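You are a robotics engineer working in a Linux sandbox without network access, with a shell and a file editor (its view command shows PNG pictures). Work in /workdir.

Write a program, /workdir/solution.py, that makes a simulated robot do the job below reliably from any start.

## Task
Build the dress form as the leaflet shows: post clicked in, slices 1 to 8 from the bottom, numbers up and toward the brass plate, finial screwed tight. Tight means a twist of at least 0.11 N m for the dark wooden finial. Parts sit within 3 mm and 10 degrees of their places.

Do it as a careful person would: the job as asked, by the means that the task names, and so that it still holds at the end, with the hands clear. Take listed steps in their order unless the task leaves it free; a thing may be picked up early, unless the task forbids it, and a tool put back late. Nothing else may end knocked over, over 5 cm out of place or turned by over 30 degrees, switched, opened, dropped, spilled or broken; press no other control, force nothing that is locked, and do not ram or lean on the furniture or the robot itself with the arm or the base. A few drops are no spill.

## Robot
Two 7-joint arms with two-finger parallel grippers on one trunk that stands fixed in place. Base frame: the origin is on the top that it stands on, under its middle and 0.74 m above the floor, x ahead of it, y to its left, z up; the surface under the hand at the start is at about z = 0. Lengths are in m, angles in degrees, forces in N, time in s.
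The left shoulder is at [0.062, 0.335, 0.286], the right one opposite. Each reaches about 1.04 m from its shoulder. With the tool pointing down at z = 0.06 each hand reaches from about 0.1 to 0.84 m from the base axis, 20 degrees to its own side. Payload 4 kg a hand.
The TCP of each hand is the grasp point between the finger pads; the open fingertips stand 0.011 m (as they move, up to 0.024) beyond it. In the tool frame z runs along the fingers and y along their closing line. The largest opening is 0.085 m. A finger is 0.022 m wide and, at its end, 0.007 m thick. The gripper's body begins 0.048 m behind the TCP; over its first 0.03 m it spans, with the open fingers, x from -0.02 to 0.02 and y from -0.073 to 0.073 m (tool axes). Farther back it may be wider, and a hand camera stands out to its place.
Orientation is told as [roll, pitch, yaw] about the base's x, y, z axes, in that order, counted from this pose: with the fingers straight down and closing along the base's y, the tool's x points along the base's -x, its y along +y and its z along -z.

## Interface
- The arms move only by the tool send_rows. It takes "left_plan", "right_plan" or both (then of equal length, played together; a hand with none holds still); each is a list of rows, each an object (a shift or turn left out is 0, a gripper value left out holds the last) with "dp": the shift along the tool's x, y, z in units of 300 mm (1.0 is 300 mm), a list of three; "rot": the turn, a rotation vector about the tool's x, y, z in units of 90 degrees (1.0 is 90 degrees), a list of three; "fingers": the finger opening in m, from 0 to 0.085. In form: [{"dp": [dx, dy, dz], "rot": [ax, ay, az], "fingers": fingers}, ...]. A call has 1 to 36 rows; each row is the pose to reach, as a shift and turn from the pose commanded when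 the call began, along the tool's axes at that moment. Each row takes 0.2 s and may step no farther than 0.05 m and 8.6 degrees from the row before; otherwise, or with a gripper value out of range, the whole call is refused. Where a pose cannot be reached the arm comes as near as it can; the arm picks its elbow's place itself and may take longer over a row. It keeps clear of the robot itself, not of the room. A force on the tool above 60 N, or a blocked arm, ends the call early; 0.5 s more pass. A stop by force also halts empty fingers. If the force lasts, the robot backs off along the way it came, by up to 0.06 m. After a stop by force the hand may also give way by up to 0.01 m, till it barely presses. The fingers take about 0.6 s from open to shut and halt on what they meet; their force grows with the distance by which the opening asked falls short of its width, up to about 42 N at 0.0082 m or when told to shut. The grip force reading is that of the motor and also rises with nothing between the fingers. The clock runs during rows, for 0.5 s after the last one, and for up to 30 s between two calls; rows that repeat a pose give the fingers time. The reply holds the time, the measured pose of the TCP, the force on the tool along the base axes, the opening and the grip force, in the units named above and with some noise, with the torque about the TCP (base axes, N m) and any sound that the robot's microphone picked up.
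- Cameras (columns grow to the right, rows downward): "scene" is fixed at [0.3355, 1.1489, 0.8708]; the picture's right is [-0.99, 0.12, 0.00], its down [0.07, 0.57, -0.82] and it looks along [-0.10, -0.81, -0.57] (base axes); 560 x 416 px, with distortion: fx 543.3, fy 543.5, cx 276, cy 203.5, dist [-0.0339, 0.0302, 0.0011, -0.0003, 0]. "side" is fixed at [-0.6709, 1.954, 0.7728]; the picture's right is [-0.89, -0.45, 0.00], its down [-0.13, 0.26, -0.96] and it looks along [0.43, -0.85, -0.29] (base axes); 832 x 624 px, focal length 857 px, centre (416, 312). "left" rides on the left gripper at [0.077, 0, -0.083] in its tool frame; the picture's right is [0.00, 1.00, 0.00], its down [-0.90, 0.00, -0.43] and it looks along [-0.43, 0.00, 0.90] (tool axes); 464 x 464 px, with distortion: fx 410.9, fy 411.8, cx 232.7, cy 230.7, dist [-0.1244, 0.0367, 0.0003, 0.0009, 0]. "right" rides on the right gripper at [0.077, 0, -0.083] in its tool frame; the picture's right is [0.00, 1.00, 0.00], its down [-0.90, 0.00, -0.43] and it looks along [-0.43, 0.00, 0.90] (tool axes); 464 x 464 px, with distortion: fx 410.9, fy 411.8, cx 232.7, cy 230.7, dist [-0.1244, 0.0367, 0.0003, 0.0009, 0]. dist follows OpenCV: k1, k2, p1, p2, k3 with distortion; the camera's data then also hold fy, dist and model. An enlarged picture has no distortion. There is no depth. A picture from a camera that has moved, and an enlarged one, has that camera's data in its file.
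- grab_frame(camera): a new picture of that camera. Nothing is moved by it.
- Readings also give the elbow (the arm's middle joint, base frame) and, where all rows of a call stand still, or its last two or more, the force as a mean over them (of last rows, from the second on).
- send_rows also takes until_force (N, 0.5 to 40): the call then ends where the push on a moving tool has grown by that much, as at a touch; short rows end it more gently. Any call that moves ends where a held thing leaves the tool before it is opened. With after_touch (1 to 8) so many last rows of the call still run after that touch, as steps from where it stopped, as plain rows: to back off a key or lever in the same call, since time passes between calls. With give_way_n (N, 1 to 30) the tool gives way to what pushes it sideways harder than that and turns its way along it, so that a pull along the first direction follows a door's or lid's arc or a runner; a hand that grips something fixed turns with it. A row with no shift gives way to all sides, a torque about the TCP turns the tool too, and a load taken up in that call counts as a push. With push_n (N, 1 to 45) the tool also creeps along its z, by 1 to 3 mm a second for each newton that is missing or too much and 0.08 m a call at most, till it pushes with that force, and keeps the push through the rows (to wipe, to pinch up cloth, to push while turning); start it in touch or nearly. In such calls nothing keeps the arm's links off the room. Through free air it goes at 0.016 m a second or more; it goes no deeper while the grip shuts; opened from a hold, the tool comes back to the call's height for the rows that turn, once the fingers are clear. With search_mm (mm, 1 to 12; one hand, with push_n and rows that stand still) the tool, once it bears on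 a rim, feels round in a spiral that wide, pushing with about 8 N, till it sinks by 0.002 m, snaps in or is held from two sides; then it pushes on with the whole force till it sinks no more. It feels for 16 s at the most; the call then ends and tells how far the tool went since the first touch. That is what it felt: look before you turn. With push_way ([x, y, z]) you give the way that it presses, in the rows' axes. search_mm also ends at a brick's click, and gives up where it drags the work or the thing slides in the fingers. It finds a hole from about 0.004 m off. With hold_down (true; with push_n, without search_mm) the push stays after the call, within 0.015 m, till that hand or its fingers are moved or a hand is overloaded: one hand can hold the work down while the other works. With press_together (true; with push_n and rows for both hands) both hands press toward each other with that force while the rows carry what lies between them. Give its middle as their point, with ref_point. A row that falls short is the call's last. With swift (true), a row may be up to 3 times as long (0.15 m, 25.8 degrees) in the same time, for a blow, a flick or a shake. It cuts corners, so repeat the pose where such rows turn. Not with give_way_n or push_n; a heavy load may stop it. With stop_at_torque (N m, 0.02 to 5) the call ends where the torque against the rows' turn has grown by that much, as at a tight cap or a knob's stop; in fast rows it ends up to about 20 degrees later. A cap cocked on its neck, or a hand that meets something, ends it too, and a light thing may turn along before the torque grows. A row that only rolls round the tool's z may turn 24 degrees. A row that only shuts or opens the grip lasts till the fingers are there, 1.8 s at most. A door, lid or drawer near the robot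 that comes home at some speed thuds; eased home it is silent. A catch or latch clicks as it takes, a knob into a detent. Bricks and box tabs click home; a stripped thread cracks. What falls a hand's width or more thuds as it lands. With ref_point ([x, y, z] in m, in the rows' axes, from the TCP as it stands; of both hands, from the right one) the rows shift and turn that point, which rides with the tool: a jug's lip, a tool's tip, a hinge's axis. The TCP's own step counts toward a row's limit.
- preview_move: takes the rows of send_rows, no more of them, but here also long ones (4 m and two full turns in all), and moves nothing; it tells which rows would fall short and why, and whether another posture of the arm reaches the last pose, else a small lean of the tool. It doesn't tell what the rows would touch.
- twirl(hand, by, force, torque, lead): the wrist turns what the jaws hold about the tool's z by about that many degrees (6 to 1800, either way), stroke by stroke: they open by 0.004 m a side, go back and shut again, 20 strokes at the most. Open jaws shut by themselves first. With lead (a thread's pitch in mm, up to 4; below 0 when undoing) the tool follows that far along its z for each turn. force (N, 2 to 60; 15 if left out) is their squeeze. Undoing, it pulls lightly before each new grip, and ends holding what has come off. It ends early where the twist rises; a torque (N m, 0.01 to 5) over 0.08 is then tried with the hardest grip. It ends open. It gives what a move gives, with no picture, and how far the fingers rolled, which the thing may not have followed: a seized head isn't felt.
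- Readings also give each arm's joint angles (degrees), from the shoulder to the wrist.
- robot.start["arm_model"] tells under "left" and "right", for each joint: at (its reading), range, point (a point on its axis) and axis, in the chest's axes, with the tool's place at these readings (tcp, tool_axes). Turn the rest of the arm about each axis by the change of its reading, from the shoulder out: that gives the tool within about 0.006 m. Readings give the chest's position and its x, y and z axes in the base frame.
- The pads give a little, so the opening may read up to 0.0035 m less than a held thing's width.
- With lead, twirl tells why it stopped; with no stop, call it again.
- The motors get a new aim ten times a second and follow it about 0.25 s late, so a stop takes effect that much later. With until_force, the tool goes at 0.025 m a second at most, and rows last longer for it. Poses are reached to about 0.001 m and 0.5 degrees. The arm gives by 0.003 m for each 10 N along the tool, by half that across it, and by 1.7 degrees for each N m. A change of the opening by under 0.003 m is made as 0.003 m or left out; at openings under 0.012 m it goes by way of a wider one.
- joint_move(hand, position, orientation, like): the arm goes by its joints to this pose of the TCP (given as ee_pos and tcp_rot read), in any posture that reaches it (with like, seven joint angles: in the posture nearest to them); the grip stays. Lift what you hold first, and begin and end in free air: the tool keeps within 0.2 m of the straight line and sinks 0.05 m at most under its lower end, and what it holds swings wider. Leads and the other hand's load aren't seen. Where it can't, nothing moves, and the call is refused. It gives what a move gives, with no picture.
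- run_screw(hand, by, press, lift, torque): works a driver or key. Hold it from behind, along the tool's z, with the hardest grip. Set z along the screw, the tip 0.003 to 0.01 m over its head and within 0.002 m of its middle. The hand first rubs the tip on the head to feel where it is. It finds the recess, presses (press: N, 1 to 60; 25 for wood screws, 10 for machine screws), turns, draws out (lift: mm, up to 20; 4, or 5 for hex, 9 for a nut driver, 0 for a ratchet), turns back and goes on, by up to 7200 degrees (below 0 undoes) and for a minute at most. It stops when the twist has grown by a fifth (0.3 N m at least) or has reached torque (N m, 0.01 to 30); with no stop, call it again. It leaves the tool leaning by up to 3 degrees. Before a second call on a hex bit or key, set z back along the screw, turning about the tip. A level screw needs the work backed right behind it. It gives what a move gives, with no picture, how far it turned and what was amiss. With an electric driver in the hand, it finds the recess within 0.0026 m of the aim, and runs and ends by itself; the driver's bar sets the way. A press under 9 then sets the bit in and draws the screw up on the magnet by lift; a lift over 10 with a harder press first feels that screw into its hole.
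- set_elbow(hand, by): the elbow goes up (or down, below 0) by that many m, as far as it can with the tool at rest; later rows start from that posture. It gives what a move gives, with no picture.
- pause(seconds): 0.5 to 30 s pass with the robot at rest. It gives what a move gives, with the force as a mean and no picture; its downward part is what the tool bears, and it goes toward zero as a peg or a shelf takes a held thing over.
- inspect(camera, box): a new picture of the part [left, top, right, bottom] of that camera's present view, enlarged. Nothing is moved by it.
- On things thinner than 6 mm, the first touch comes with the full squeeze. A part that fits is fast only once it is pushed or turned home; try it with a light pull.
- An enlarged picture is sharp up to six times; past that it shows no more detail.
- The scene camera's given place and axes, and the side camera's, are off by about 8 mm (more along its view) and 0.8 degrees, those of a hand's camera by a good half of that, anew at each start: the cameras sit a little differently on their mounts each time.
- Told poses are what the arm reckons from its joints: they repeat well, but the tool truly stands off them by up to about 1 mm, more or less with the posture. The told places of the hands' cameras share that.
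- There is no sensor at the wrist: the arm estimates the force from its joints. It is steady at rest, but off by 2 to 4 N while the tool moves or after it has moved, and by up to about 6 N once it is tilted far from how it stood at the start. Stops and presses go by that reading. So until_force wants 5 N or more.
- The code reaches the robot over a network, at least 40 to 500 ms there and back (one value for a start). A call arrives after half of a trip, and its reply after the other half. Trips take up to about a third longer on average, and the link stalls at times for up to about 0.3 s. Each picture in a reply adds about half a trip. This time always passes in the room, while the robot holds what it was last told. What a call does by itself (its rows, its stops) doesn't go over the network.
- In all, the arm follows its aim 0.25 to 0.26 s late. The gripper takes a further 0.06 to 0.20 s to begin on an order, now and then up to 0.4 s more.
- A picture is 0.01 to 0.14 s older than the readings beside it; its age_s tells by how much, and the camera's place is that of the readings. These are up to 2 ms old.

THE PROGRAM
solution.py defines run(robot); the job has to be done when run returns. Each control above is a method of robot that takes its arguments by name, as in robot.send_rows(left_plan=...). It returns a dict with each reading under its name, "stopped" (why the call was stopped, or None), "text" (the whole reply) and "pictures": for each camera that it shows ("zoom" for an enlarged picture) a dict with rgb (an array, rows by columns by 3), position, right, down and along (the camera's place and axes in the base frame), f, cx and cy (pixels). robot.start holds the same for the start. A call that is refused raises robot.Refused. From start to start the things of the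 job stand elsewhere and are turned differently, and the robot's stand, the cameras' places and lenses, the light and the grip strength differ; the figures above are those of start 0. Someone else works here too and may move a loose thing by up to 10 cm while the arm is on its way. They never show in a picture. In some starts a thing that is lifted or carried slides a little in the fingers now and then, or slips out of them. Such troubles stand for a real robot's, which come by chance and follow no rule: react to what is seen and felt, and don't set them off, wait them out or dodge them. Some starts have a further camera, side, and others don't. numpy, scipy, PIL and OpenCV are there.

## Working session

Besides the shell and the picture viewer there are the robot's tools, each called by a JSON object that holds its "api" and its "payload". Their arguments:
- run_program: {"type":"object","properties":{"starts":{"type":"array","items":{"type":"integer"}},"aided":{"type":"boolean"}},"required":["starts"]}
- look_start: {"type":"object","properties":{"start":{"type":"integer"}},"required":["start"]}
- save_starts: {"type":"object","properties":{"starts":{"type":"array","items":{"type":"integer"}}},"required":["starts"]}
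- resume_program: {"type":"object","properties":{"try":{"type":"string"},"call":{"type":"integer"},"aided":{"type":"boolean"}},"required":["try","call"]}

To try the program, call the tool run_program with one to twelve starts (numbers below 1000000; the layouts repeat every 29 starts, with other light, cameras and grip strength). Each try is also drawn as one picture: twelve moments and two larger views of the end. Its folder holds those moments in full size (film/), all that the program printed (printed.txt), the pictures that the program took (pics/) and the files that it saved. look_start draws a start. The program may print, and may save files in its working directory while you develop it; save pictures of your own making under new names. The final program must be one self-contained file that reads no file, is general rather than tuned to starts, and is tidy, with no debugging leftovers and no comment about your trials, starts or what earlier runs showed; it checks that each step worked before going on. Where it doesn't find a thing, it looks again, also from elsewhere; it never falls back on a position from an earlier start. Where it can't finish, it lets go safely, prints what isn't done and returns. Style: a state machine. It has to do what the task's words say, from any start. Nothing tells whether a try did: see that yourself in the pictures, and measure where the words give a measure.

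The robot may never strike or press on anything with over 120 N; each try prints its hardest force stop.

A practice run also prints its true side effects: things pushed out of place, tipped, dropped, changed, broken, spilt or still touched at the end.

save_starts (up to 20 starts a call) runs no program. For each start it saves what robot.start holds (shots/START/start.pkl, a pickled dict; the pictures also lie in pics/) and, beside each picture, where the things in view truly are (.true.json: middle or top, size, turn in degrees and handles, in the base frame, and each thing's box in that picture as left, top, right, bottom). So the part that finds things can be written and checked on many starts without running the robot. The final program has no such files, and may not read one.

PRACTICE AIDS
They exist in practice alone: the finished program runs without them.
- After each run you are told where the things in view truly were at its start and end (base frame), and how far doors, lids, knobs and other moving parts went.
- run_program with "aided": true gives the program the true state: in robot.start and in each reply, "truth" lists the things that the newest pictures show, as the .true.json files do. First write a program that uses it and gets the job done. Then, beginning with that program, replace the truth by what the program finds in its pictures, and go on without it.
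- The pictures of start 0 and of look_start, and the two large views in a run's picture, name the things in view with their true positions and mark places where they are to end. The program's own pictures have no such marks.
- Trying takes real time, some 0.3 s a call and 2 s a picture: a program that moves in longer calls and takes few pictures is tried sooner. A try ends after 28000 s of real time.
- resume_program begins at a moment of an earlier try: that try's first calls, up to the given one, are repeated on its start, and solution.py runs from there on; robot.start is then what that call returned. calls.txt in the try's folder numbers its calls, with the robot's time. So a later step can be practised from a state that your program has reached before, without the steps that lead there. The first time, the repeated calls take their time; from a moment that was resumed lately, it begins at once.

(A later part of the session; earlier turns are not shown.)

View /workdir/sA.png

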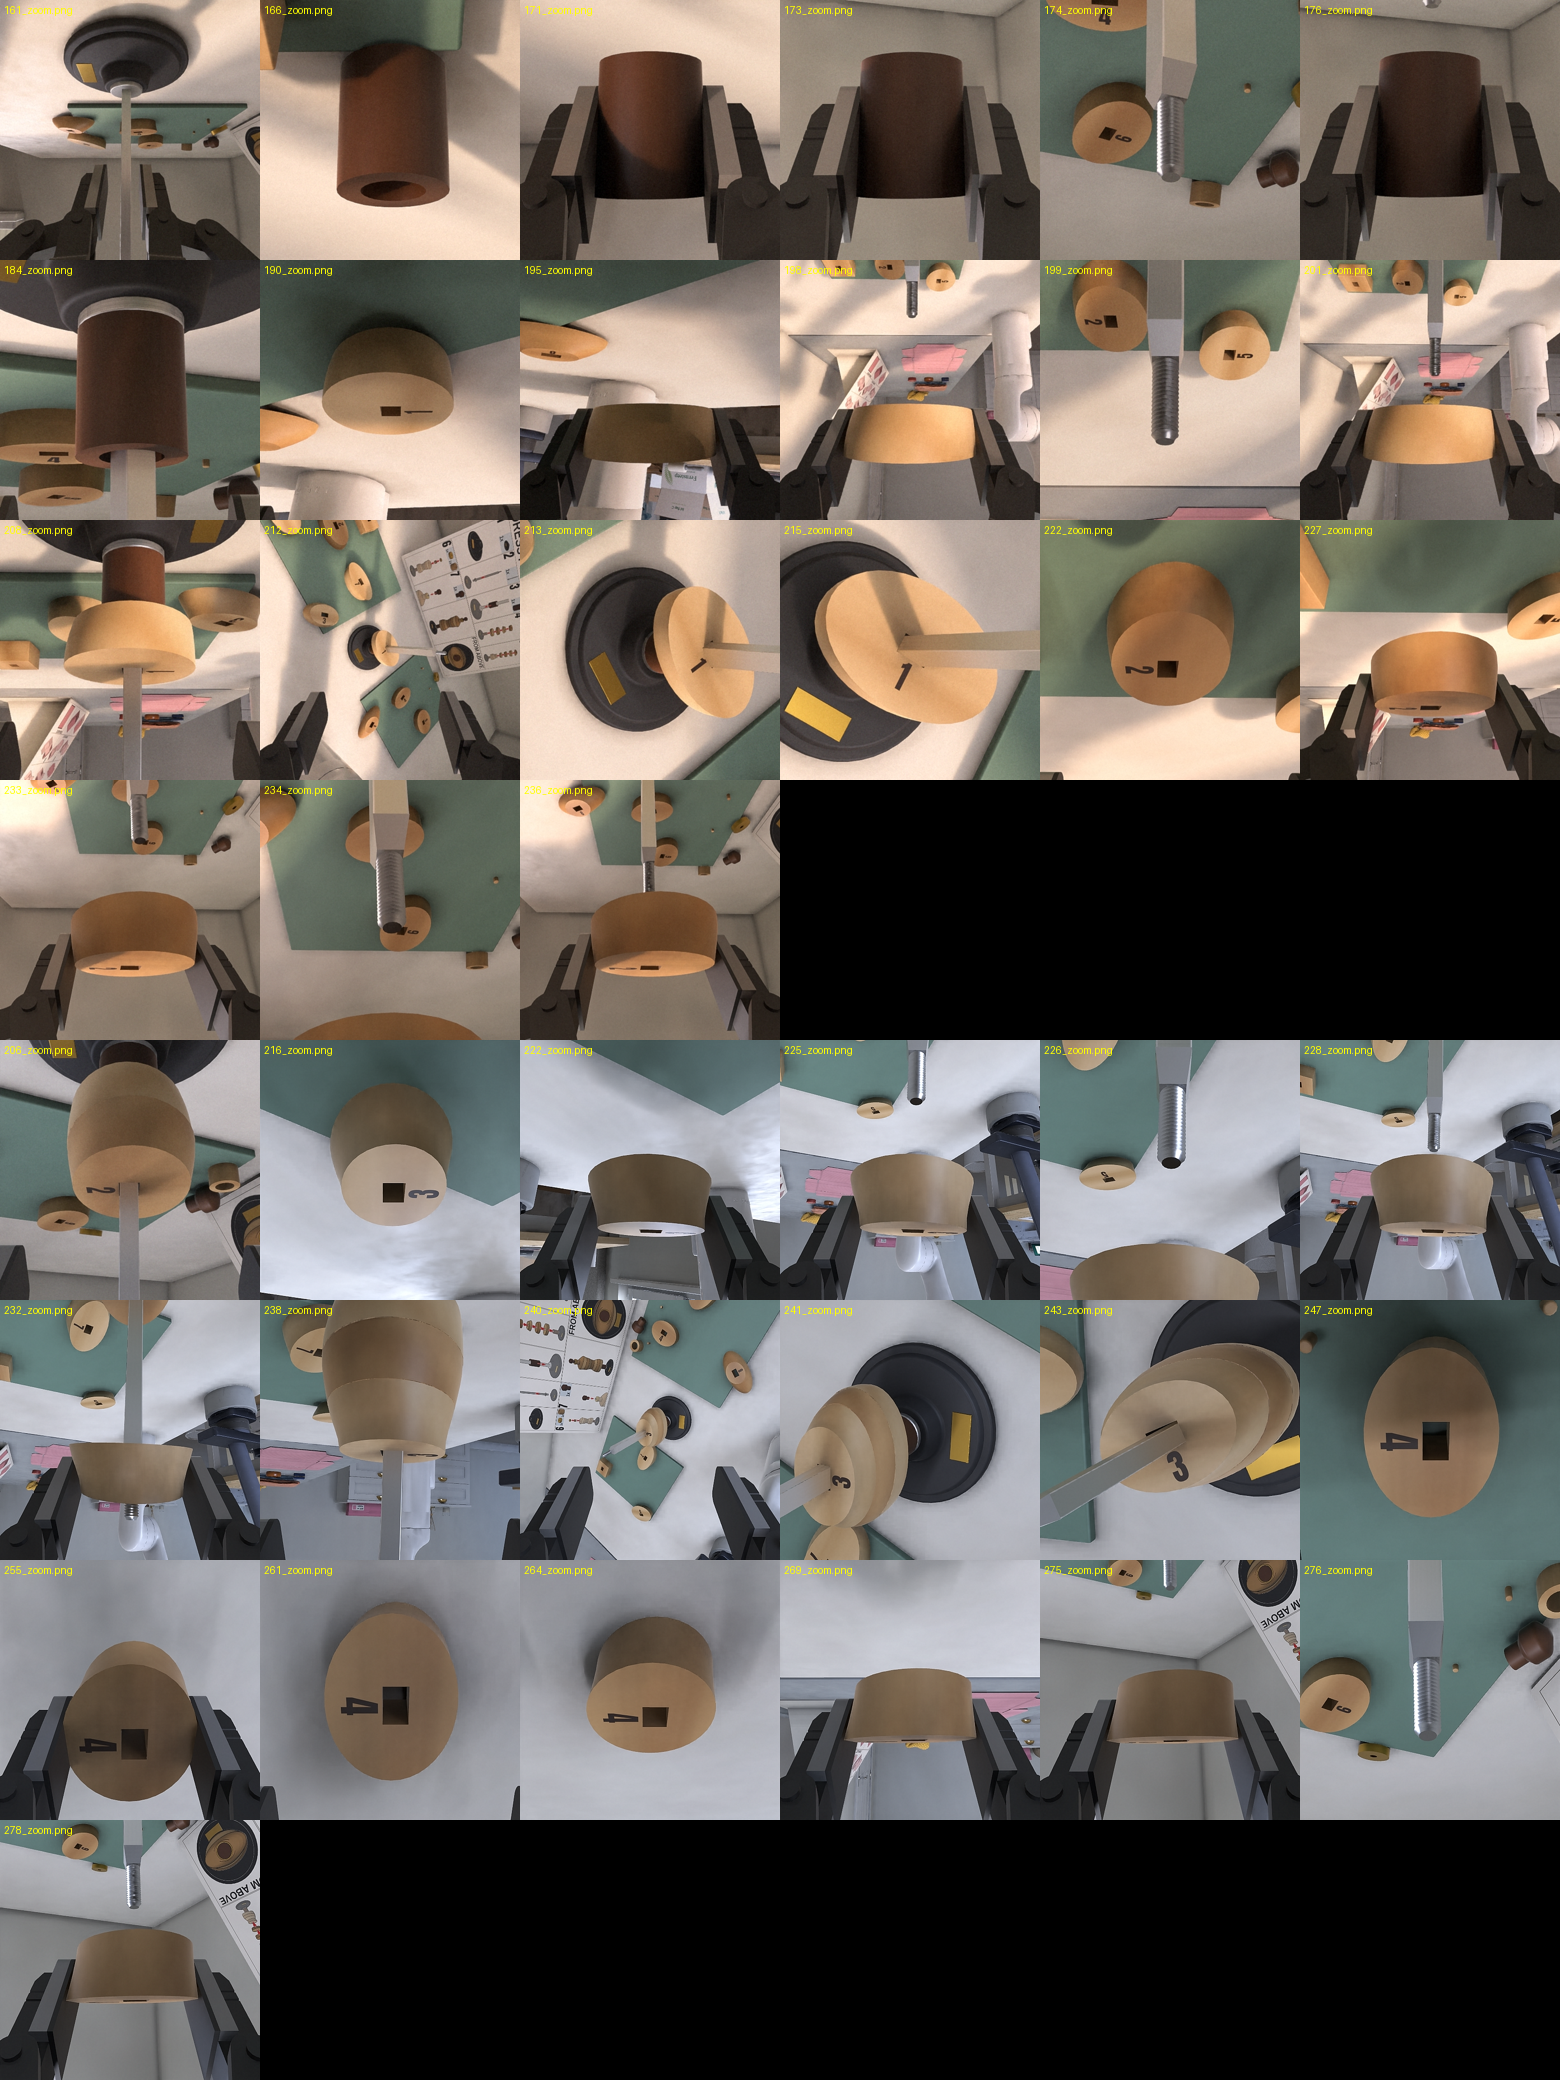

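View /workdir/sB.png

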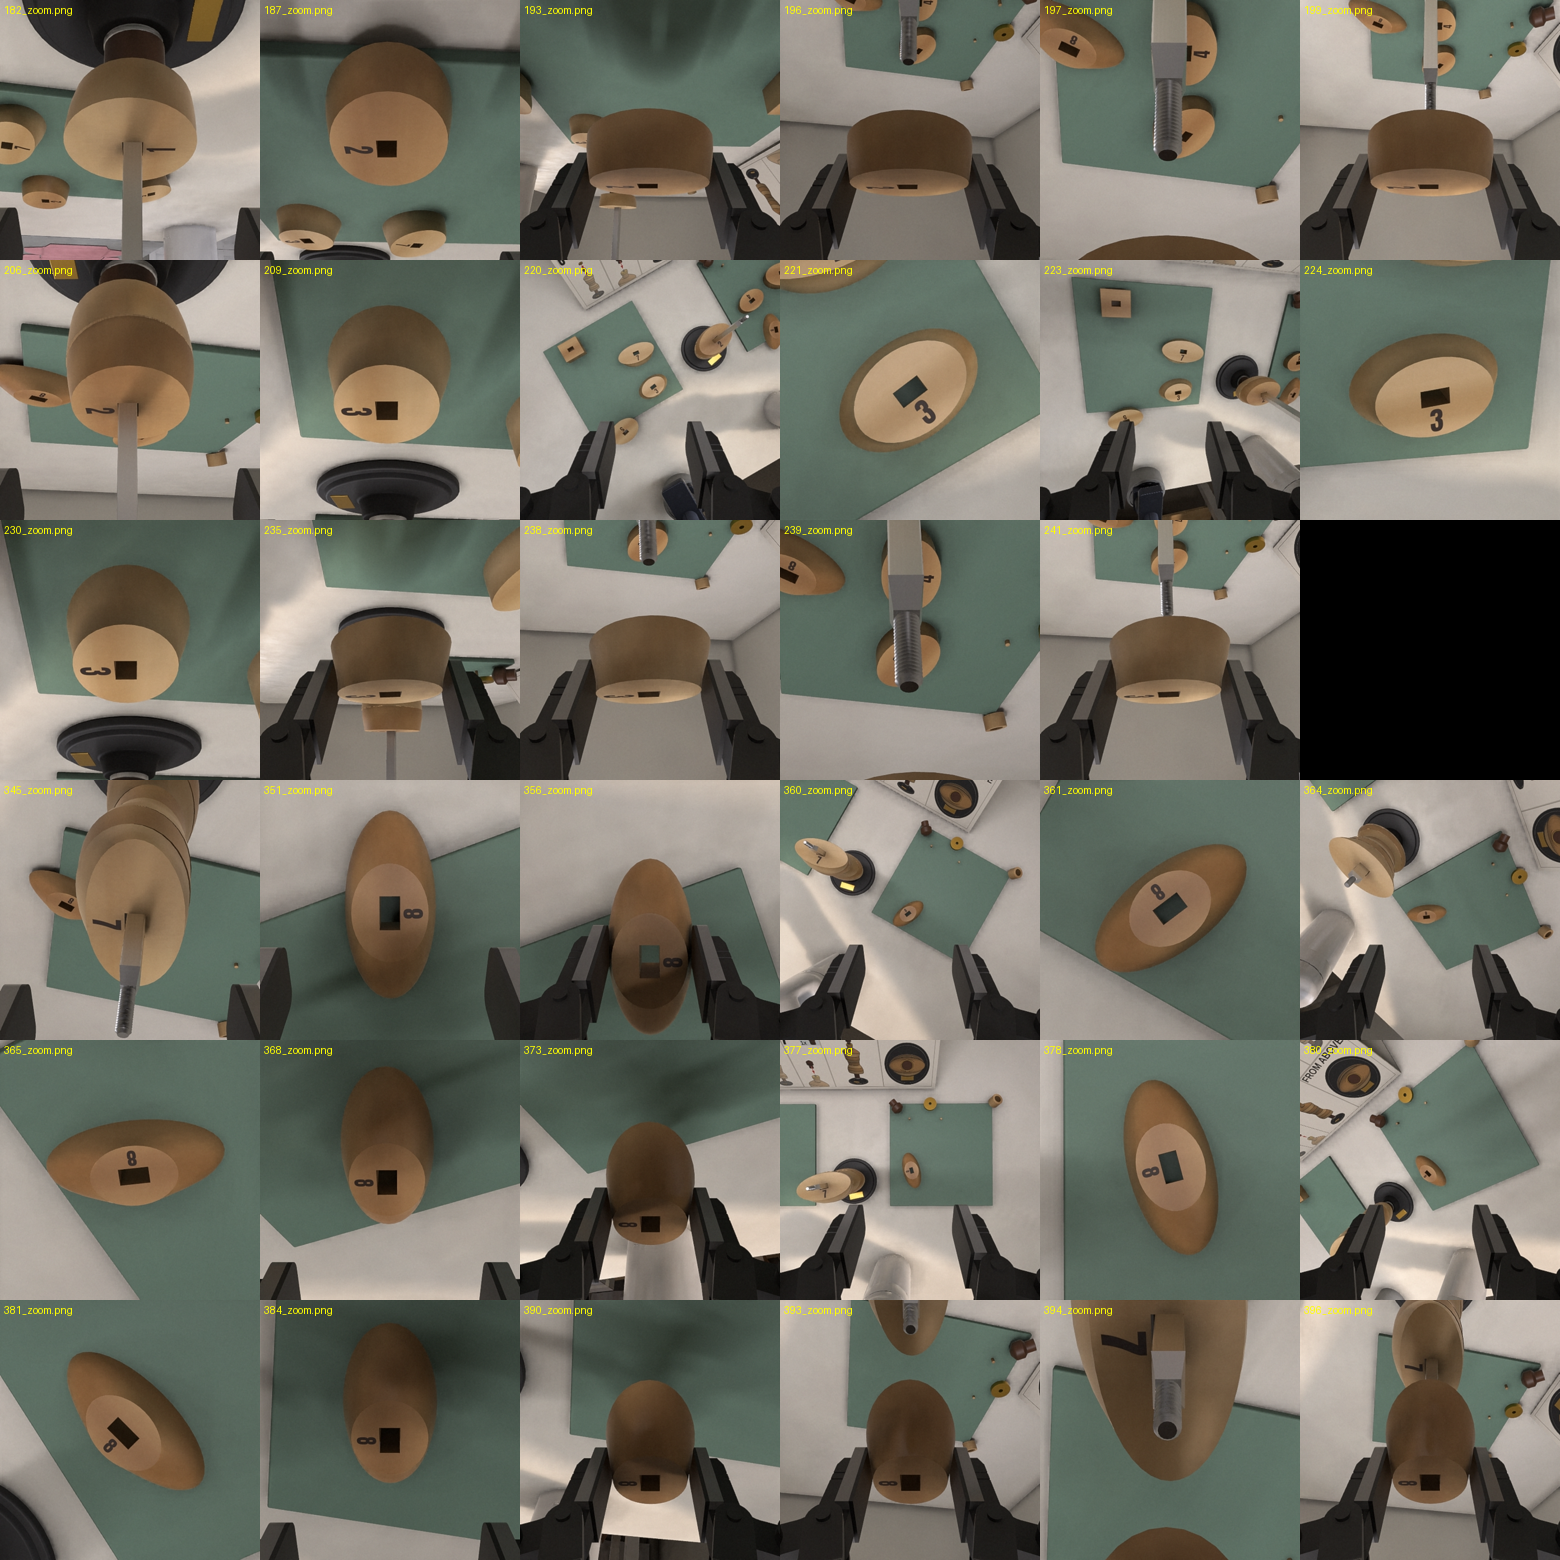

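{"api": "run_program", "payload": {"starts": [243,244,245,246,247,248,249,250,251]}}

```text
start 243: the program ran to its end; ended at 972 s after 434 calls; force stops 0; side effects: none; picture: runs/055_start243/film.png
truly, at the start (base frame, m): dress form foot middle [0.308, -0.034, 0.014], turned -180.0 degrees; long dark sleeve middle [0.435, 0.049, 0.022], turned -95.0 degrees; dress form slice middle [0.256, -0.37, 0.017], turned -1.0 degrees; dress form slice middle [0.357, 0.246, 0.017], turned 20.0 degrees; dress form slice middle [0.242, 0.126, 0.017], turned 180.0 degrees; dress form slice middle [0.362, -0.216, 0.017], turned -98.0 degrees; dress form slice middle [0.238, 0.249, 0.017], turned -151.0 degrees; dress form slice middle [0.372, -0.342, 0.017], turned 84.0 degrees; dress form slice middle [0.359, 0.132, 0.017], turned -86.0 degrees; dress form slice middle [0.275, -0.194, 0.017], turned 79.0 degrees; short pale neck middle [0.482, -0.254, 0.017], turned 91.0 degrees; brass neck disc middle [0.5, -0.387, 0.01], turned -120.0 degrees; flat metal post middle [0.466, 0.18, 0.015], turned -144.0 degrees; dark wooden finial middle [0.503, -0.212, 0.014], turned -5.0 degrees; dress form leaflet middle [0.623, -0.03, 0.133], turned -90.0 degrees; finial board middle [0.362, -0.279, 0.009], turned -88.0 degrees
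truly, at the end (base frame, m): dress form foot middle [0.308, -0.034, 0.014], turned -180.0 degrees; long dark sleeve middle [0.309, -0.033, 0.05], turned -46.0 degrees; dress form slice middle [0.309, -0.035, 0.077], turned 179.0 degrees; dress form slice middle [0.308, -0.035, 0.095], turned 179.0 degrees; dress form slice middle [0.308, -0.035, 0.113], turned 179.0 degrees; dress form slice middle [0.308, -0.033, 0.131], turned 179.0 degrees; dress form slice middle [0.309, -0.03, 0.149], turned 179.0 degrees; dress form slice middle [0.309, -0.03, 0.167], turned -180.0 degrees; dress form slice middle [0.308, -0.031, 0.185], turned 180.0 degrees; dress form slice middle [0.308, -0.034, 0.203], turned 179.0 degrees; short pale neck middle [0.308, -0.033, 0.221], turned 144.0 degrees; brass neck disc middle [0.308, -0.033, 0.234], turned -46.0 degrees; flat metal post middle [0.308, -0.034, 0.128], turned -1.0 degrees; dark wooden finial middle [0.308, -0.034, 0.255], turned 158.0 degrees
slice 1: the right arm was stopped on its way: stopped (right hand): the held thing left the tool; the commanded pose is now the measured one
slice 5: it is not seen in the fingers
slice 5: the left arm was stopped on its way: stopped (left hand): the held thing left the tool; the commanded pose is now the measured one
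The dress form is built.

start 244: the program ran to its end; ended at 963 s after 429 calls; force stops 0; side effects: none; picture: runs/055_start244/film.png
truly, at the start (base frame, m): dress form foot middle [0.23, -0.23, 0.014], turned 11.0 degrees; long dark sleeve middle [0.47, 0.151, 0.015], turned -5.0 degrees; dress form slice middle [0.235, -0.525, 0.017], turned -68.0 degrees; dress form slice middle [0.361, 0.058, 0.017], turned 90.0 degrees; dress form slice middle [0.254, -0.089, 0.017], turned 147.0 degrees; dress form slice middle [0.374, -0.424, 0.017], turned -7.0 degrees; dress form slice middle [0.214, 0.099, 0.014], turned -58.0 degrees; dress form slice middle [0.428, -0.539, 0.017], turned -88.0 degrees; dress form slice middle [0.359, -0.068, 0.017], turned -86.0 degrees; dress form slice middle [0.24, -0.37, 0.017], turned 161.0 degrees; short pale neck middle [0.49, -0.58, 0.017], turned 109.0 degrees; brass neck disc middle [0.401, -0.337, 0.012], turned -27.0 degrees; flat metal post middle [0.492, -0.008, 0.015], turned -180.0 degrees; dark wooden finial middle [0.47, -0.425, 0.022], turned -104.0 degrees; dress form leaflet middle [0.626, -0.252, 0.133], turned -90.0 degrees; finial board middle [0.368, -0.46, 0.009], turned -90.0 degrees
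truly, at the end (base frame, m): dress form foot middle [0.23, -0.23, 0.014], turned 10.0 degrees; long dark sleeve middle [0.23, -0.231, 0.05], turned 96.0 degrees; dress form slice middle [0.229, -0.229, 0.077], turned 10.0 degrees; dress form slice middle [0.229, -0.229, 0.095], turned 9.0 degrees; dress form slice middle [0.229, -0.229, 0.113], turned 9.0 degrees; dress form slice middle [0.23, -0.232, 0.131], turned 9.0 degrees; dress form slice middle [0.23, -0.233, 0.149], turned 10.0 degrees; dress form slice middle [0.231, -0.234, 0.167], turned 9.0 degrees; dress form slice middle [0.231, -0.233, 0.185], turned 10.0 degrees; dress form slice middle [0.229, -0.23, 0.203], turned 10.0 degrees; short pale neck middle [0.23, -0.23, 0.221], turned -159.0 degrees; brass neck disc middle [0.23, -0.23, 0.234], turned -57.0 degrees; flat metal post middle [0.23, -0.23, 0.128], turned 10.0 degrees; dark wooden finial middle [0.23, -0.23, 0.255], turned 35.0 degrees
The dress form is built.

start 245: the program ran to its end; ended at 961 s after 419 calls; force stops 0; side effects: none; picture: runs/055_start245/film.png
truly, at the start (base frame, m): dress form foot middle [0.229, -0.025, 0.014], turned -179.0 degrees; long dark sleeve middle [0.437, 0.211, 0.026], turned -141.0 degrees; dress form slice middle [0.271, -0.318, 0.017], turned -90.0 degrees; dress form slice middle [0.346, 0.313, 0.017], turned -168.0 degrees; dress form slice middle [0.24, 0.137, 0.017], turned -172.0 degrees; dress form slice middle [0.367, -0.201, 0.017], turned 117.0 degrees; dress form slice middle [0.221, 0.265, 0.016], turned -17.0 degrees; dress form slice middle [0.371, -0.331, 0.017], turned -118.0 degrees; dress form slice middle [0.372, 0.128, 0.017], turned -169.0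 degrees; dress form slice middle [0.218, -0.204, 0.016], turned 27.0 degrees; short pale neck middle [0.471, -0.308, 0.017], turned -85.0 degrees; brass neck disc middle [0.495, -0.254, 0.01], turned 85.0 degrees; flat metal post middle [0.468, 0.321, 0.015], turned 166.0 degrees; dark wooden finial middle [0.499, -0.376, 0.015], turned -10.0 degrees; dress form leaflet middle [0.623, -0.03, 0.133], turned -90.0 degrees; post board middle [0.358, 0.195, 0.016], turned -90.0 degrees
truly, at the end (base frame, m): dress form foot middle [0.229, -0.025, 0.014], turned -179.0 degrees; long dark sleeve middle [0.229, -0.025, 0.05], turned 0.0 degrees; dress form slice middle [0.228, -0.026, 0.077], turned -180.0 degrees; dress form slice middle [0.228, -0.026, 0.095], turned -179.0 degrees; dress form slice middle [0.228, -0.027, 0.113], turned -179.0 degrees; dress form slice middle [0.228, -0.024, 0.131], turned -180.0 degrees; dress form slice middle [0.228, -0.02, 0.149], turned -180.0 degrees; dress form slice middle [0.228, -0.021, 0.167], turned -180.0 degrees; dress form slice middle [0.228, -0.022, 0.185], turned -179.0 degrees; dress form slice middle [0.228, -0.025, 0.203], turned -179.0 degrees; short pale neck middle [0.228, -0.025, 0.221], turned -24.0 degrees; brass neck disc middle [0.228, -0.025, 0.234], turned -35.0 degrees; flat metal post middle [0.229, -0.025, 0.128], turned 1.0 degrees; dark wooden finial middle [0.229, -0.025, 0.255], turned -172.0 degrees
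The dress form is built.

start 246: the program ran to its end; ended at 1041 s after 455 calls; force stops 0; side effects: none; picture: runs/055_start246/film.png
truly, at the start (base frame, m): dress form foot middle [0.241, -0.041, 0.014], turned -92.0 degrees; long dark sleeve middle [0.448, 0.213, 0.026], turned -117.0 degrees; dress form slice middle [0.271, -0.318, 0.017], turned -90.0 degrees; dress form slice middle [0.361, 0.257, 0.017], turned 90.0 degrees; dress form slice middle [0.217, 0.132, 0.015], turned -156.0 degrees; dress form slice middle [0.35, -0.165, 0.017], turned 124.0 degrees; dress form slice middle [0.253, 0.244, 0.017], turned -60.0 degrees; dress form slice middle [0.384, -0.294, 0.017], turned 86.0 degrees; dress form slice middle [0.359, 0.132, 0.017], turned -86.0 degrees; dress form slice middle [0.27, -0.193, 0.017], turned -84.0 degrees; short pale neck middle [0.448, -0.335, 0.017], turned 90.0 degrees; brass neck disc middle [0.473, -0.225, 0.012], turned -163.0 degrees; flat metal post middle [0.501, 0.132, 0.013], turned 0.0 degrees; dark wooden finial middle [0.461, -0.043, 0.013], turned -69.0 degrees; dress form leaflet middle [0.623, -0.03, 0.133], turned -90.0 degrees; post board middle [0.358, 0.195, 0.016], turned -90.0 degrees
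truly, at the end (base frame, m): dress form foot middle [0.24, -0.042, 0.014], turned -93.0 degrees; long dark sleeve middle [0.241, -0.041, 0.05], turned -51.0 degrees; dress form slice middle [0.242, -0.042, 0.077], turned -94.0 degrees; dress form slice middle [0.242, -0.042, 0.095], turned -94.0 degrees; dress form slice middle [0.242, -0.042, 0.113], turned -95.0 degrees; dress form slice middle [0.239, -0.042, 0.131], turned -95.0 degrees; dress form slice middle [0.236, -0.041, 0.149], turned -94.0 degrees; dress form slice middle [0.237, -0.042, 0.167], turned -93.0 degrees; dress form slice middle [0.238, -0.042, 0.185], turned -94.0 degrees; dress form slice middle [0.241, -0.042, 0.203], turned -94.0 degrees; short pale neck middle [0.241, -0.041, 0.221], turned 176.0 degrees; brass neck disc middle [0.241, -0.042, 0.234], turned -172.0 degrees; flat metal post middle [0.24, -0.042, 0.128], turned 86.0 degrees; dark wooden finial middle [0.24, -0.042, 0.255], turned -180.0 degrees
disc: the fingers did not get hold of it
The dress form is built.

start 247: the program ran to its end; ended at 1361 s after 510 calls; force stops 0; side effects: none; picture: runs/055_start247/film.png
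truly, at the start (base frame, m): dress form foot middle [0.34, -0.127, 0.014], turned 73.0 degrees; long dark sleeve middle [0.515, 0.183, 0.015], turned -90.0 degrees; dress form slice middle [0.232, -0.411, 0.017], turned 139.0 degrees; dress form slice middle [0.356, 0.164, 0.017], turned 91.0 degrees; dress form slice middle [0.235, 0.061, 0.017], turned 88.0 degrees; dress form slice middle [0.361, -0.292, 0.017], turned -100.0 degrees; dress form slice middle [0.261, 0.162, 0.017], turned -95.0 degrees; dress form slice middle [0.365, -0.401, 0.017], turned 128.0 degrees; dress form slice middle [0.357, 0.039, 0.017], turned -85.0 degrees; dress form slice middle [0.268, -0.271, 0.017], turned 104.0 degrees; short pale neck middle [0.494, -0.241, 0.015], turned 46.0 degrees; brass neck disc middle [0.382, -0.496, 0.009], turned -85.0 degrees; flat metal post middle [0.458, 0.106, 0.015], turned 178.0 degrees; dark wooden finial middle [0.424, -0.247, 0.022], turned -107.0 degrees; post board middle [0.354, 0.101, 0.016], turned -89.0 degrees; dress form leaflet middle [0.624, -0.118, 0.133], turned -89.0 degrees
truly, at the end (base frame, m): dress form foot middle [0.34, -0.127, 0.014], turned 73.0 degrees; long dark sleeve middle [0.34, -0.127, 0.05], turned 130.0 degrees; dress form slice middle [0.339, -0.127, 0.077], turned 74.0 degrees; dress form slice middle [0.339, -0.127, 0.095], turned 74.0 degrees; dress form slice middle [0.339, -0.127, 0.113], turned 75.0 degrees; dress form slice middle [0.342, -0.127, 0.131], turned 75.0 degrees; dress form slice middle [0.344, -0.129, 0.149], turned 75.0 degrees; dress form slice middle [0.344, -0.128, 0.167], turned 74.0 degrees; dress form slice middle [0.343, -0.129, 0.185], turned 74.0 degrees; dress form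 slice middle [0.34, -0.128, 0.203], turned 74.0 degrees; short pale neck middle [0.341, -0.127, 0.221], turned 58.0 degrees; brass neck disc middle [0.34, -0.128, 0.234], turned 130.0 degrees; flat metal post middle [0.34, -0.127, 0.128], turned 74.0 degrees; dark wooden finial middle [0.34, -0.127, 0.255], turned 84.0 degrees
slice 7: the left arm was stopped on its way: stopped (left hand): the held thing left the tool; the commanded pose is now the measured one
disc: the right arm was stopped on its way: stopped (right hand): the held thing left the tool; the commanded pose is now the measured one
The dress form is built.

start 248: the program ran to its end; ended at 1163 s after 475 calls; force stops 0; side effects: none; picture: runs/055_start248/film.png
truly, at the start (base frame, m): dress form foot middle [0.353, -0.132, 0.014], turned 145.0 degrees; long dark sleeve middle [0.45, 0.03, 0.026], turned 90.0 degrees; dress form slice middle [0.22, -0.429, 0.016], turned -171.0 degrees; dress form slice middle [0.359, 0.207, 0.017], turned -23.0 degrees; dress form slice middle [0.233, 0.066, 0.017], turned -62.0 degrees; dress form slice middle [0.395, -0.266, 0.017], turned 50.0 degrees; dress form slice middle [0.237, 0.171, 0.017], turned -32.0 degrees; dress form slice middle [0.368, -0.382, 0.017], turned 167.0 degrees; dress form slice middle [0.359, 0.032, 0.017], turned -86.0 degrees; dress form slice middle [0.288, -0.302, 0.017], turned 177.0 degrees; short pale neck middle [0.497, -0.435, 0.014], turned 108.0 degrees; brass neck disc middle [0.466, -0.368, 0.012], turned 18.0 degrees; flat metal post middle [0.493, 0.091, 0.015], turned 76.0 degrees; dark wooden finial middle [0.499, -0.231, 0.016], turned -2.0 degrees; post board middle [0.358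, 0.095, 0.016], turned -90.0 degrees; dress form leaflet middle [0.623, -0.13, 0.133], turned -90.0 degrees
truly, at the end (base frame, m): dress form foot middle [0.353, -0.132, 0.014], turned 145.0 degrees; long dark sleeve middle [0.353, -0.132, 0.05], turned 76.0 degrees; dress form slice middle [0.352, -0.132, 0.077], turned 146.0 degrees; dress form slice middle [0.353, -0.133, 0.095], turned 146.0 degrees; dress form slice middle [0.352, -0.132, 0.113], turned 145.0 degrees; dress form slice middle [0.354, -0.131, 0.131], turned 147.0 degrees; dress form slice middle [0.355, -0.129, 0.149], turned 146.0 degrees; dress form slice middle [0.355, -0.128, 0.167], turned 146.0 degrees; dress form slice middle [0.354, -0.129, 0.185], turned 146.0 degrees; dress form slice middle [0.353, -0.131, 0.203], turned 145.0 degrees; short pale neck middle [0.353, -0.132, 0.221], turned -168.0 degrees; brass neck disc middle [0.353, -0.132, 0.234], turned 82.0 degrees; flat metal post middle [0.353, -0.132, 0.128], turned 145.0 degrees; dark wooden finial middle [0.353, -0.132, 0.255], turned -17.0 degrees
slice 8: it does not lie where it did
finial: it does not lie where it did
The dress form is built.

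start 249: the program ran to its end; ended at 1214 s after 483 calls; force stops 0; side effects: none; picture: runs/055_start249/film.png
truly, at the start (base frame, m): dress form foot middle [0.325, -0.028, 0.014], turned -85.0 degrees; long dark sleeve middle [0.512, 0.18, 0.022], turned -97.0 degrees; dress form slice middle [0.255, -0.34, 0.017], turned 89.0 degrees; dress form slice middle [0.361, 0.258, 0.017], turned 90.0 degrees; dress form slice middle [0.271, 0.133, 0.017], turned -82.0 degrees; dress form slice middle [0.37, -0.167, 0.017], turned -8.0 degrees; dress form slice middle [0.266, 0.258, 0.017], turned -96.0 degrees; dress form slice middle [0.365, -0.32, 0.017], turned 81.0 degrees; dress form slice middle [0.359, 0.132, 0.017], turned -86.0 degrees; dress form slice middle [0.237, -0.178, 0.017], turned 146.0 degrees; short pale neck middle [0.463, -0.399, 0.014], turned -157.0 degrees; brass neck disc middle [0.494, -0.245, 0.01], turned 163.0 degrees; flat metal post middle [0.503, 0.043, 0.01], turned -7.0 degrees; dark wooden finial middle [0.474, -0.149, 0.022], turned 33.0 degrees; dress form leaflet middle [0.623, -0.03, 0.133], turned -90.0 degrees; post board middle [0.358, 0.195, 0.016], turned -90.0 degrees
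truly, at the end (base frame, m): dress form foot middle [0.325, -0.028, 0.014], turned -86.0 degrees; long dark sleeve middle [0.326, -0.028, 0.05], turned -149.0 degrees; dress form slice middle [0.326, -0.028, 0.077], turned -85.0 degrees; dress form slice middle [0.327, -0.028, 0.095], turned -85.0 degrees; dress form slice middle [0.327, -0.028, 0.113], turned -84.0 degrees; dress form slice middle [0.323, -0.027, 0.131], turned -85.0 degrees; dress form slice middle [0.321, -0.027, 0.149], turned -85.0 degrees; dress form slice middle [0.321, -0.028, 0.166], turned -84.0 degrees; dress form slice middle [0.322, -0.028, 0.184], turned -85.0 degrees; dress form slice middle [0.325, -0.027, 0.202], turned -87.0 degrees; short pale neck middle [0.325, -0.027, 0.22], turned -51.0 degrees; brass neck disc middle [0.326, -0.027, 0.233], turned 170.0 degrees; flat metal post middle [0.325, -0.028, 0.128], turned -86.0 degrees; dark wooden finial middle [0.325, -0.028, 0.254], turned 26.0 degrees
The dress form is built.

start 250: the program ran to its end; ended at 1182 s after 468 calls; force stops 0; side effects: none; picture: runs/055_start250/film.png
truly, at the start (base frame, m): dress form foot middle [0.29, -0.229, 0.014], turned -74.0 degrees; long dark sleeve middle [0.458, 0.106, 0.026], turned -140.0 degrees; dress form slice middle [0.232, -0.522, 0.017], turned -99.0 degrees; dress form slice middle [0.361, 0.058, 0.017], turned 90.0 degrees; dress form slice middle [0.216, -0.05, 0.015], turned 91.0 degrees; dress form slice middle [0.336, -0.358, 0.017], turned -90.0 degrees; dress form slice middle [0.218, 0.055, 0.015], turned -80.0 degrees; dress form slice middle [0.38, -0.456, 0.017], turned 3.0 degrees; dress form slice middle [0.359, -0.068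, 0.017], turned -86.0 degrees; dress form slice middle [0.214, -0.427, 0.015], turned 166.0 degrees; short pale neck middle [0.434, -0.329, 0.017], turned 79.0 degrees; brass neck disc middle [0.495, -0.539, 0.01], turned 114.0 degrees; flat metal post middle [0.492, -0.106, 0.015], turned -46.0 degrees; dark wooden finial middle [0.484, -0.373, 0.022], turned -159.0 degrees; dress form leaflet middle [0.625, -0.213, 0.133], turned -90.0 degrees; finial board middle [0.358, -0.455, 0.009], turned -90.0 degrees
truly, at the end (base frame, m): dress form foot middle [0.291, -0.228, 0.014], turned -75.0 degrees; long dark sleeve middle [0.292, -0.228, 0.05], turned -174.0 degrees; dress form slice middle [0.291, -0.228, 0.077], turned -73.0 degrees; dress form slice middle [0.292, -0.229, 0.095], turned -75.0 degrees; dress form slice middle [0.292, -0.228, 0.113], turned -75.0 degrees; dress form slice middle [0.29, -0.229, 0.131], turned -75.0 degrees; dress form slice middle [0.287, -0.23, 0.149], turned -76.0 degrees; dress form slice middle [0.286, -0.229, 0.167], turned -75.0 degrees; dress form slice middle [0.288, -0.23, 0.185], turned -75.0 degrees; dress form slice middle [0.29, -0.229, 0.203], turned -76.0 degrees; short pale neck middle [0.29, -0.229, 0.221], turned 63.0 degrees; brass neck disc middle [0.29, -0.229, 0.234], turned 160.0 degrees; flat metal post middle [0.291, -0.228, 0.128], turned 105.0 degrees; dark wooden finial middle [0.291, -0.228, 0.255], turned -145.0 degrees
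finial: it does not lie where it did
The dress form is built.

start 251: the program ran to its end; ended at 1044 s after 442 calls; force stops 0; side effects: none; picture: runs/055_start251/film.png
truly, at the start (base frame, m): dress form foot middle [0.265, -0.122, 0.014], turned -82.0 degrees; long dark sleeve middle [0.421, 0.24, 0.022], turned 66.0 degrees; dress form slice middle [0.249, -0.437, 0.017], turned -152.0 degrees; dress form slice middle [0.361, 0.158, 0.017], turned 90.0 degrees; dress form slice middle [0.234, 0.019, 0.017], turned 176.0 degrees; dress form slice middle [0.356, -0.33, 0.017], turned 169.0 degrees; dress form slice middle [0.263, 0.211, 0.017], turned 66.0 degrees; dress form slice middle [0.366, -0.418, 0.017], turned 82.0 degrees; dress form slice middle [0.341, 0.041, 0.017], turned 79.0 degrees; dress form slice middle [0.27, -0.292, 0.017], turned -84.0 degrees; short pale neck middle [0.444, -0.378, 0.017], turned -108.0 degrees; brass neck disc middle [0.502, -0.464, 0.008], turned 1.0 degrees; flat metal post middle [0.45, -0.022, 0.015], turned 88.0 degrees; dark wooden finial middle [0.433, -0.226, 0.022], turned -10.0 degrees; finial board middle [0.358, -0.355, 0.009], turned -90.0 degrees; dress form leaflet middle [0.613, -0.093, 0.133], turned -93.0 degrees
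truly, at the end (base frame, m): dress form foot middle [0.264, -0.122, 0.014], turned -84.0 degrees; long dark sleeve middle [0.263, -0.122, 0.05], turned -164.0 degrees; dress form slice middle [0.265, -0.122, 0.077], turned -84.0 degrees; dress form slice middle [0.265, -0.122, 0.095], turned -84.0 degrees; dress form slice middle [0.265, -0.123, 0.113], turned -84.0 degrees; dress form slice middle [0.263, -0.122, 0.131], turned -83.0 degrees; dress form slice middle [0.26, -0.123, 0.149], turned -83.0 degrees; dress form slice middle [0.26, -0.123, 0.167], turned -83.0 degrees; dress form slice middle [0.261, -0.123, 0.185], turned -85.0 degrees; dress form slice middle [0.264, -0.123, 0.203], turned -84.0 degrees; short pale neck middle [0.264, -0.123, 0.221], turned -156.0 degrees; brass neck disc middle [0.264, -0.123, 0.234], turned 76.0 degrees; flat metal post middle [0.264, -0.122, 0.128], turned 96.0 degrees; dark wooden finial middle [0.264, -0.122, 0.255], turned -158.0 degrees
post: it slipped out of the fingers
slice 4: it does not lie where it did
The dress form is built.
```

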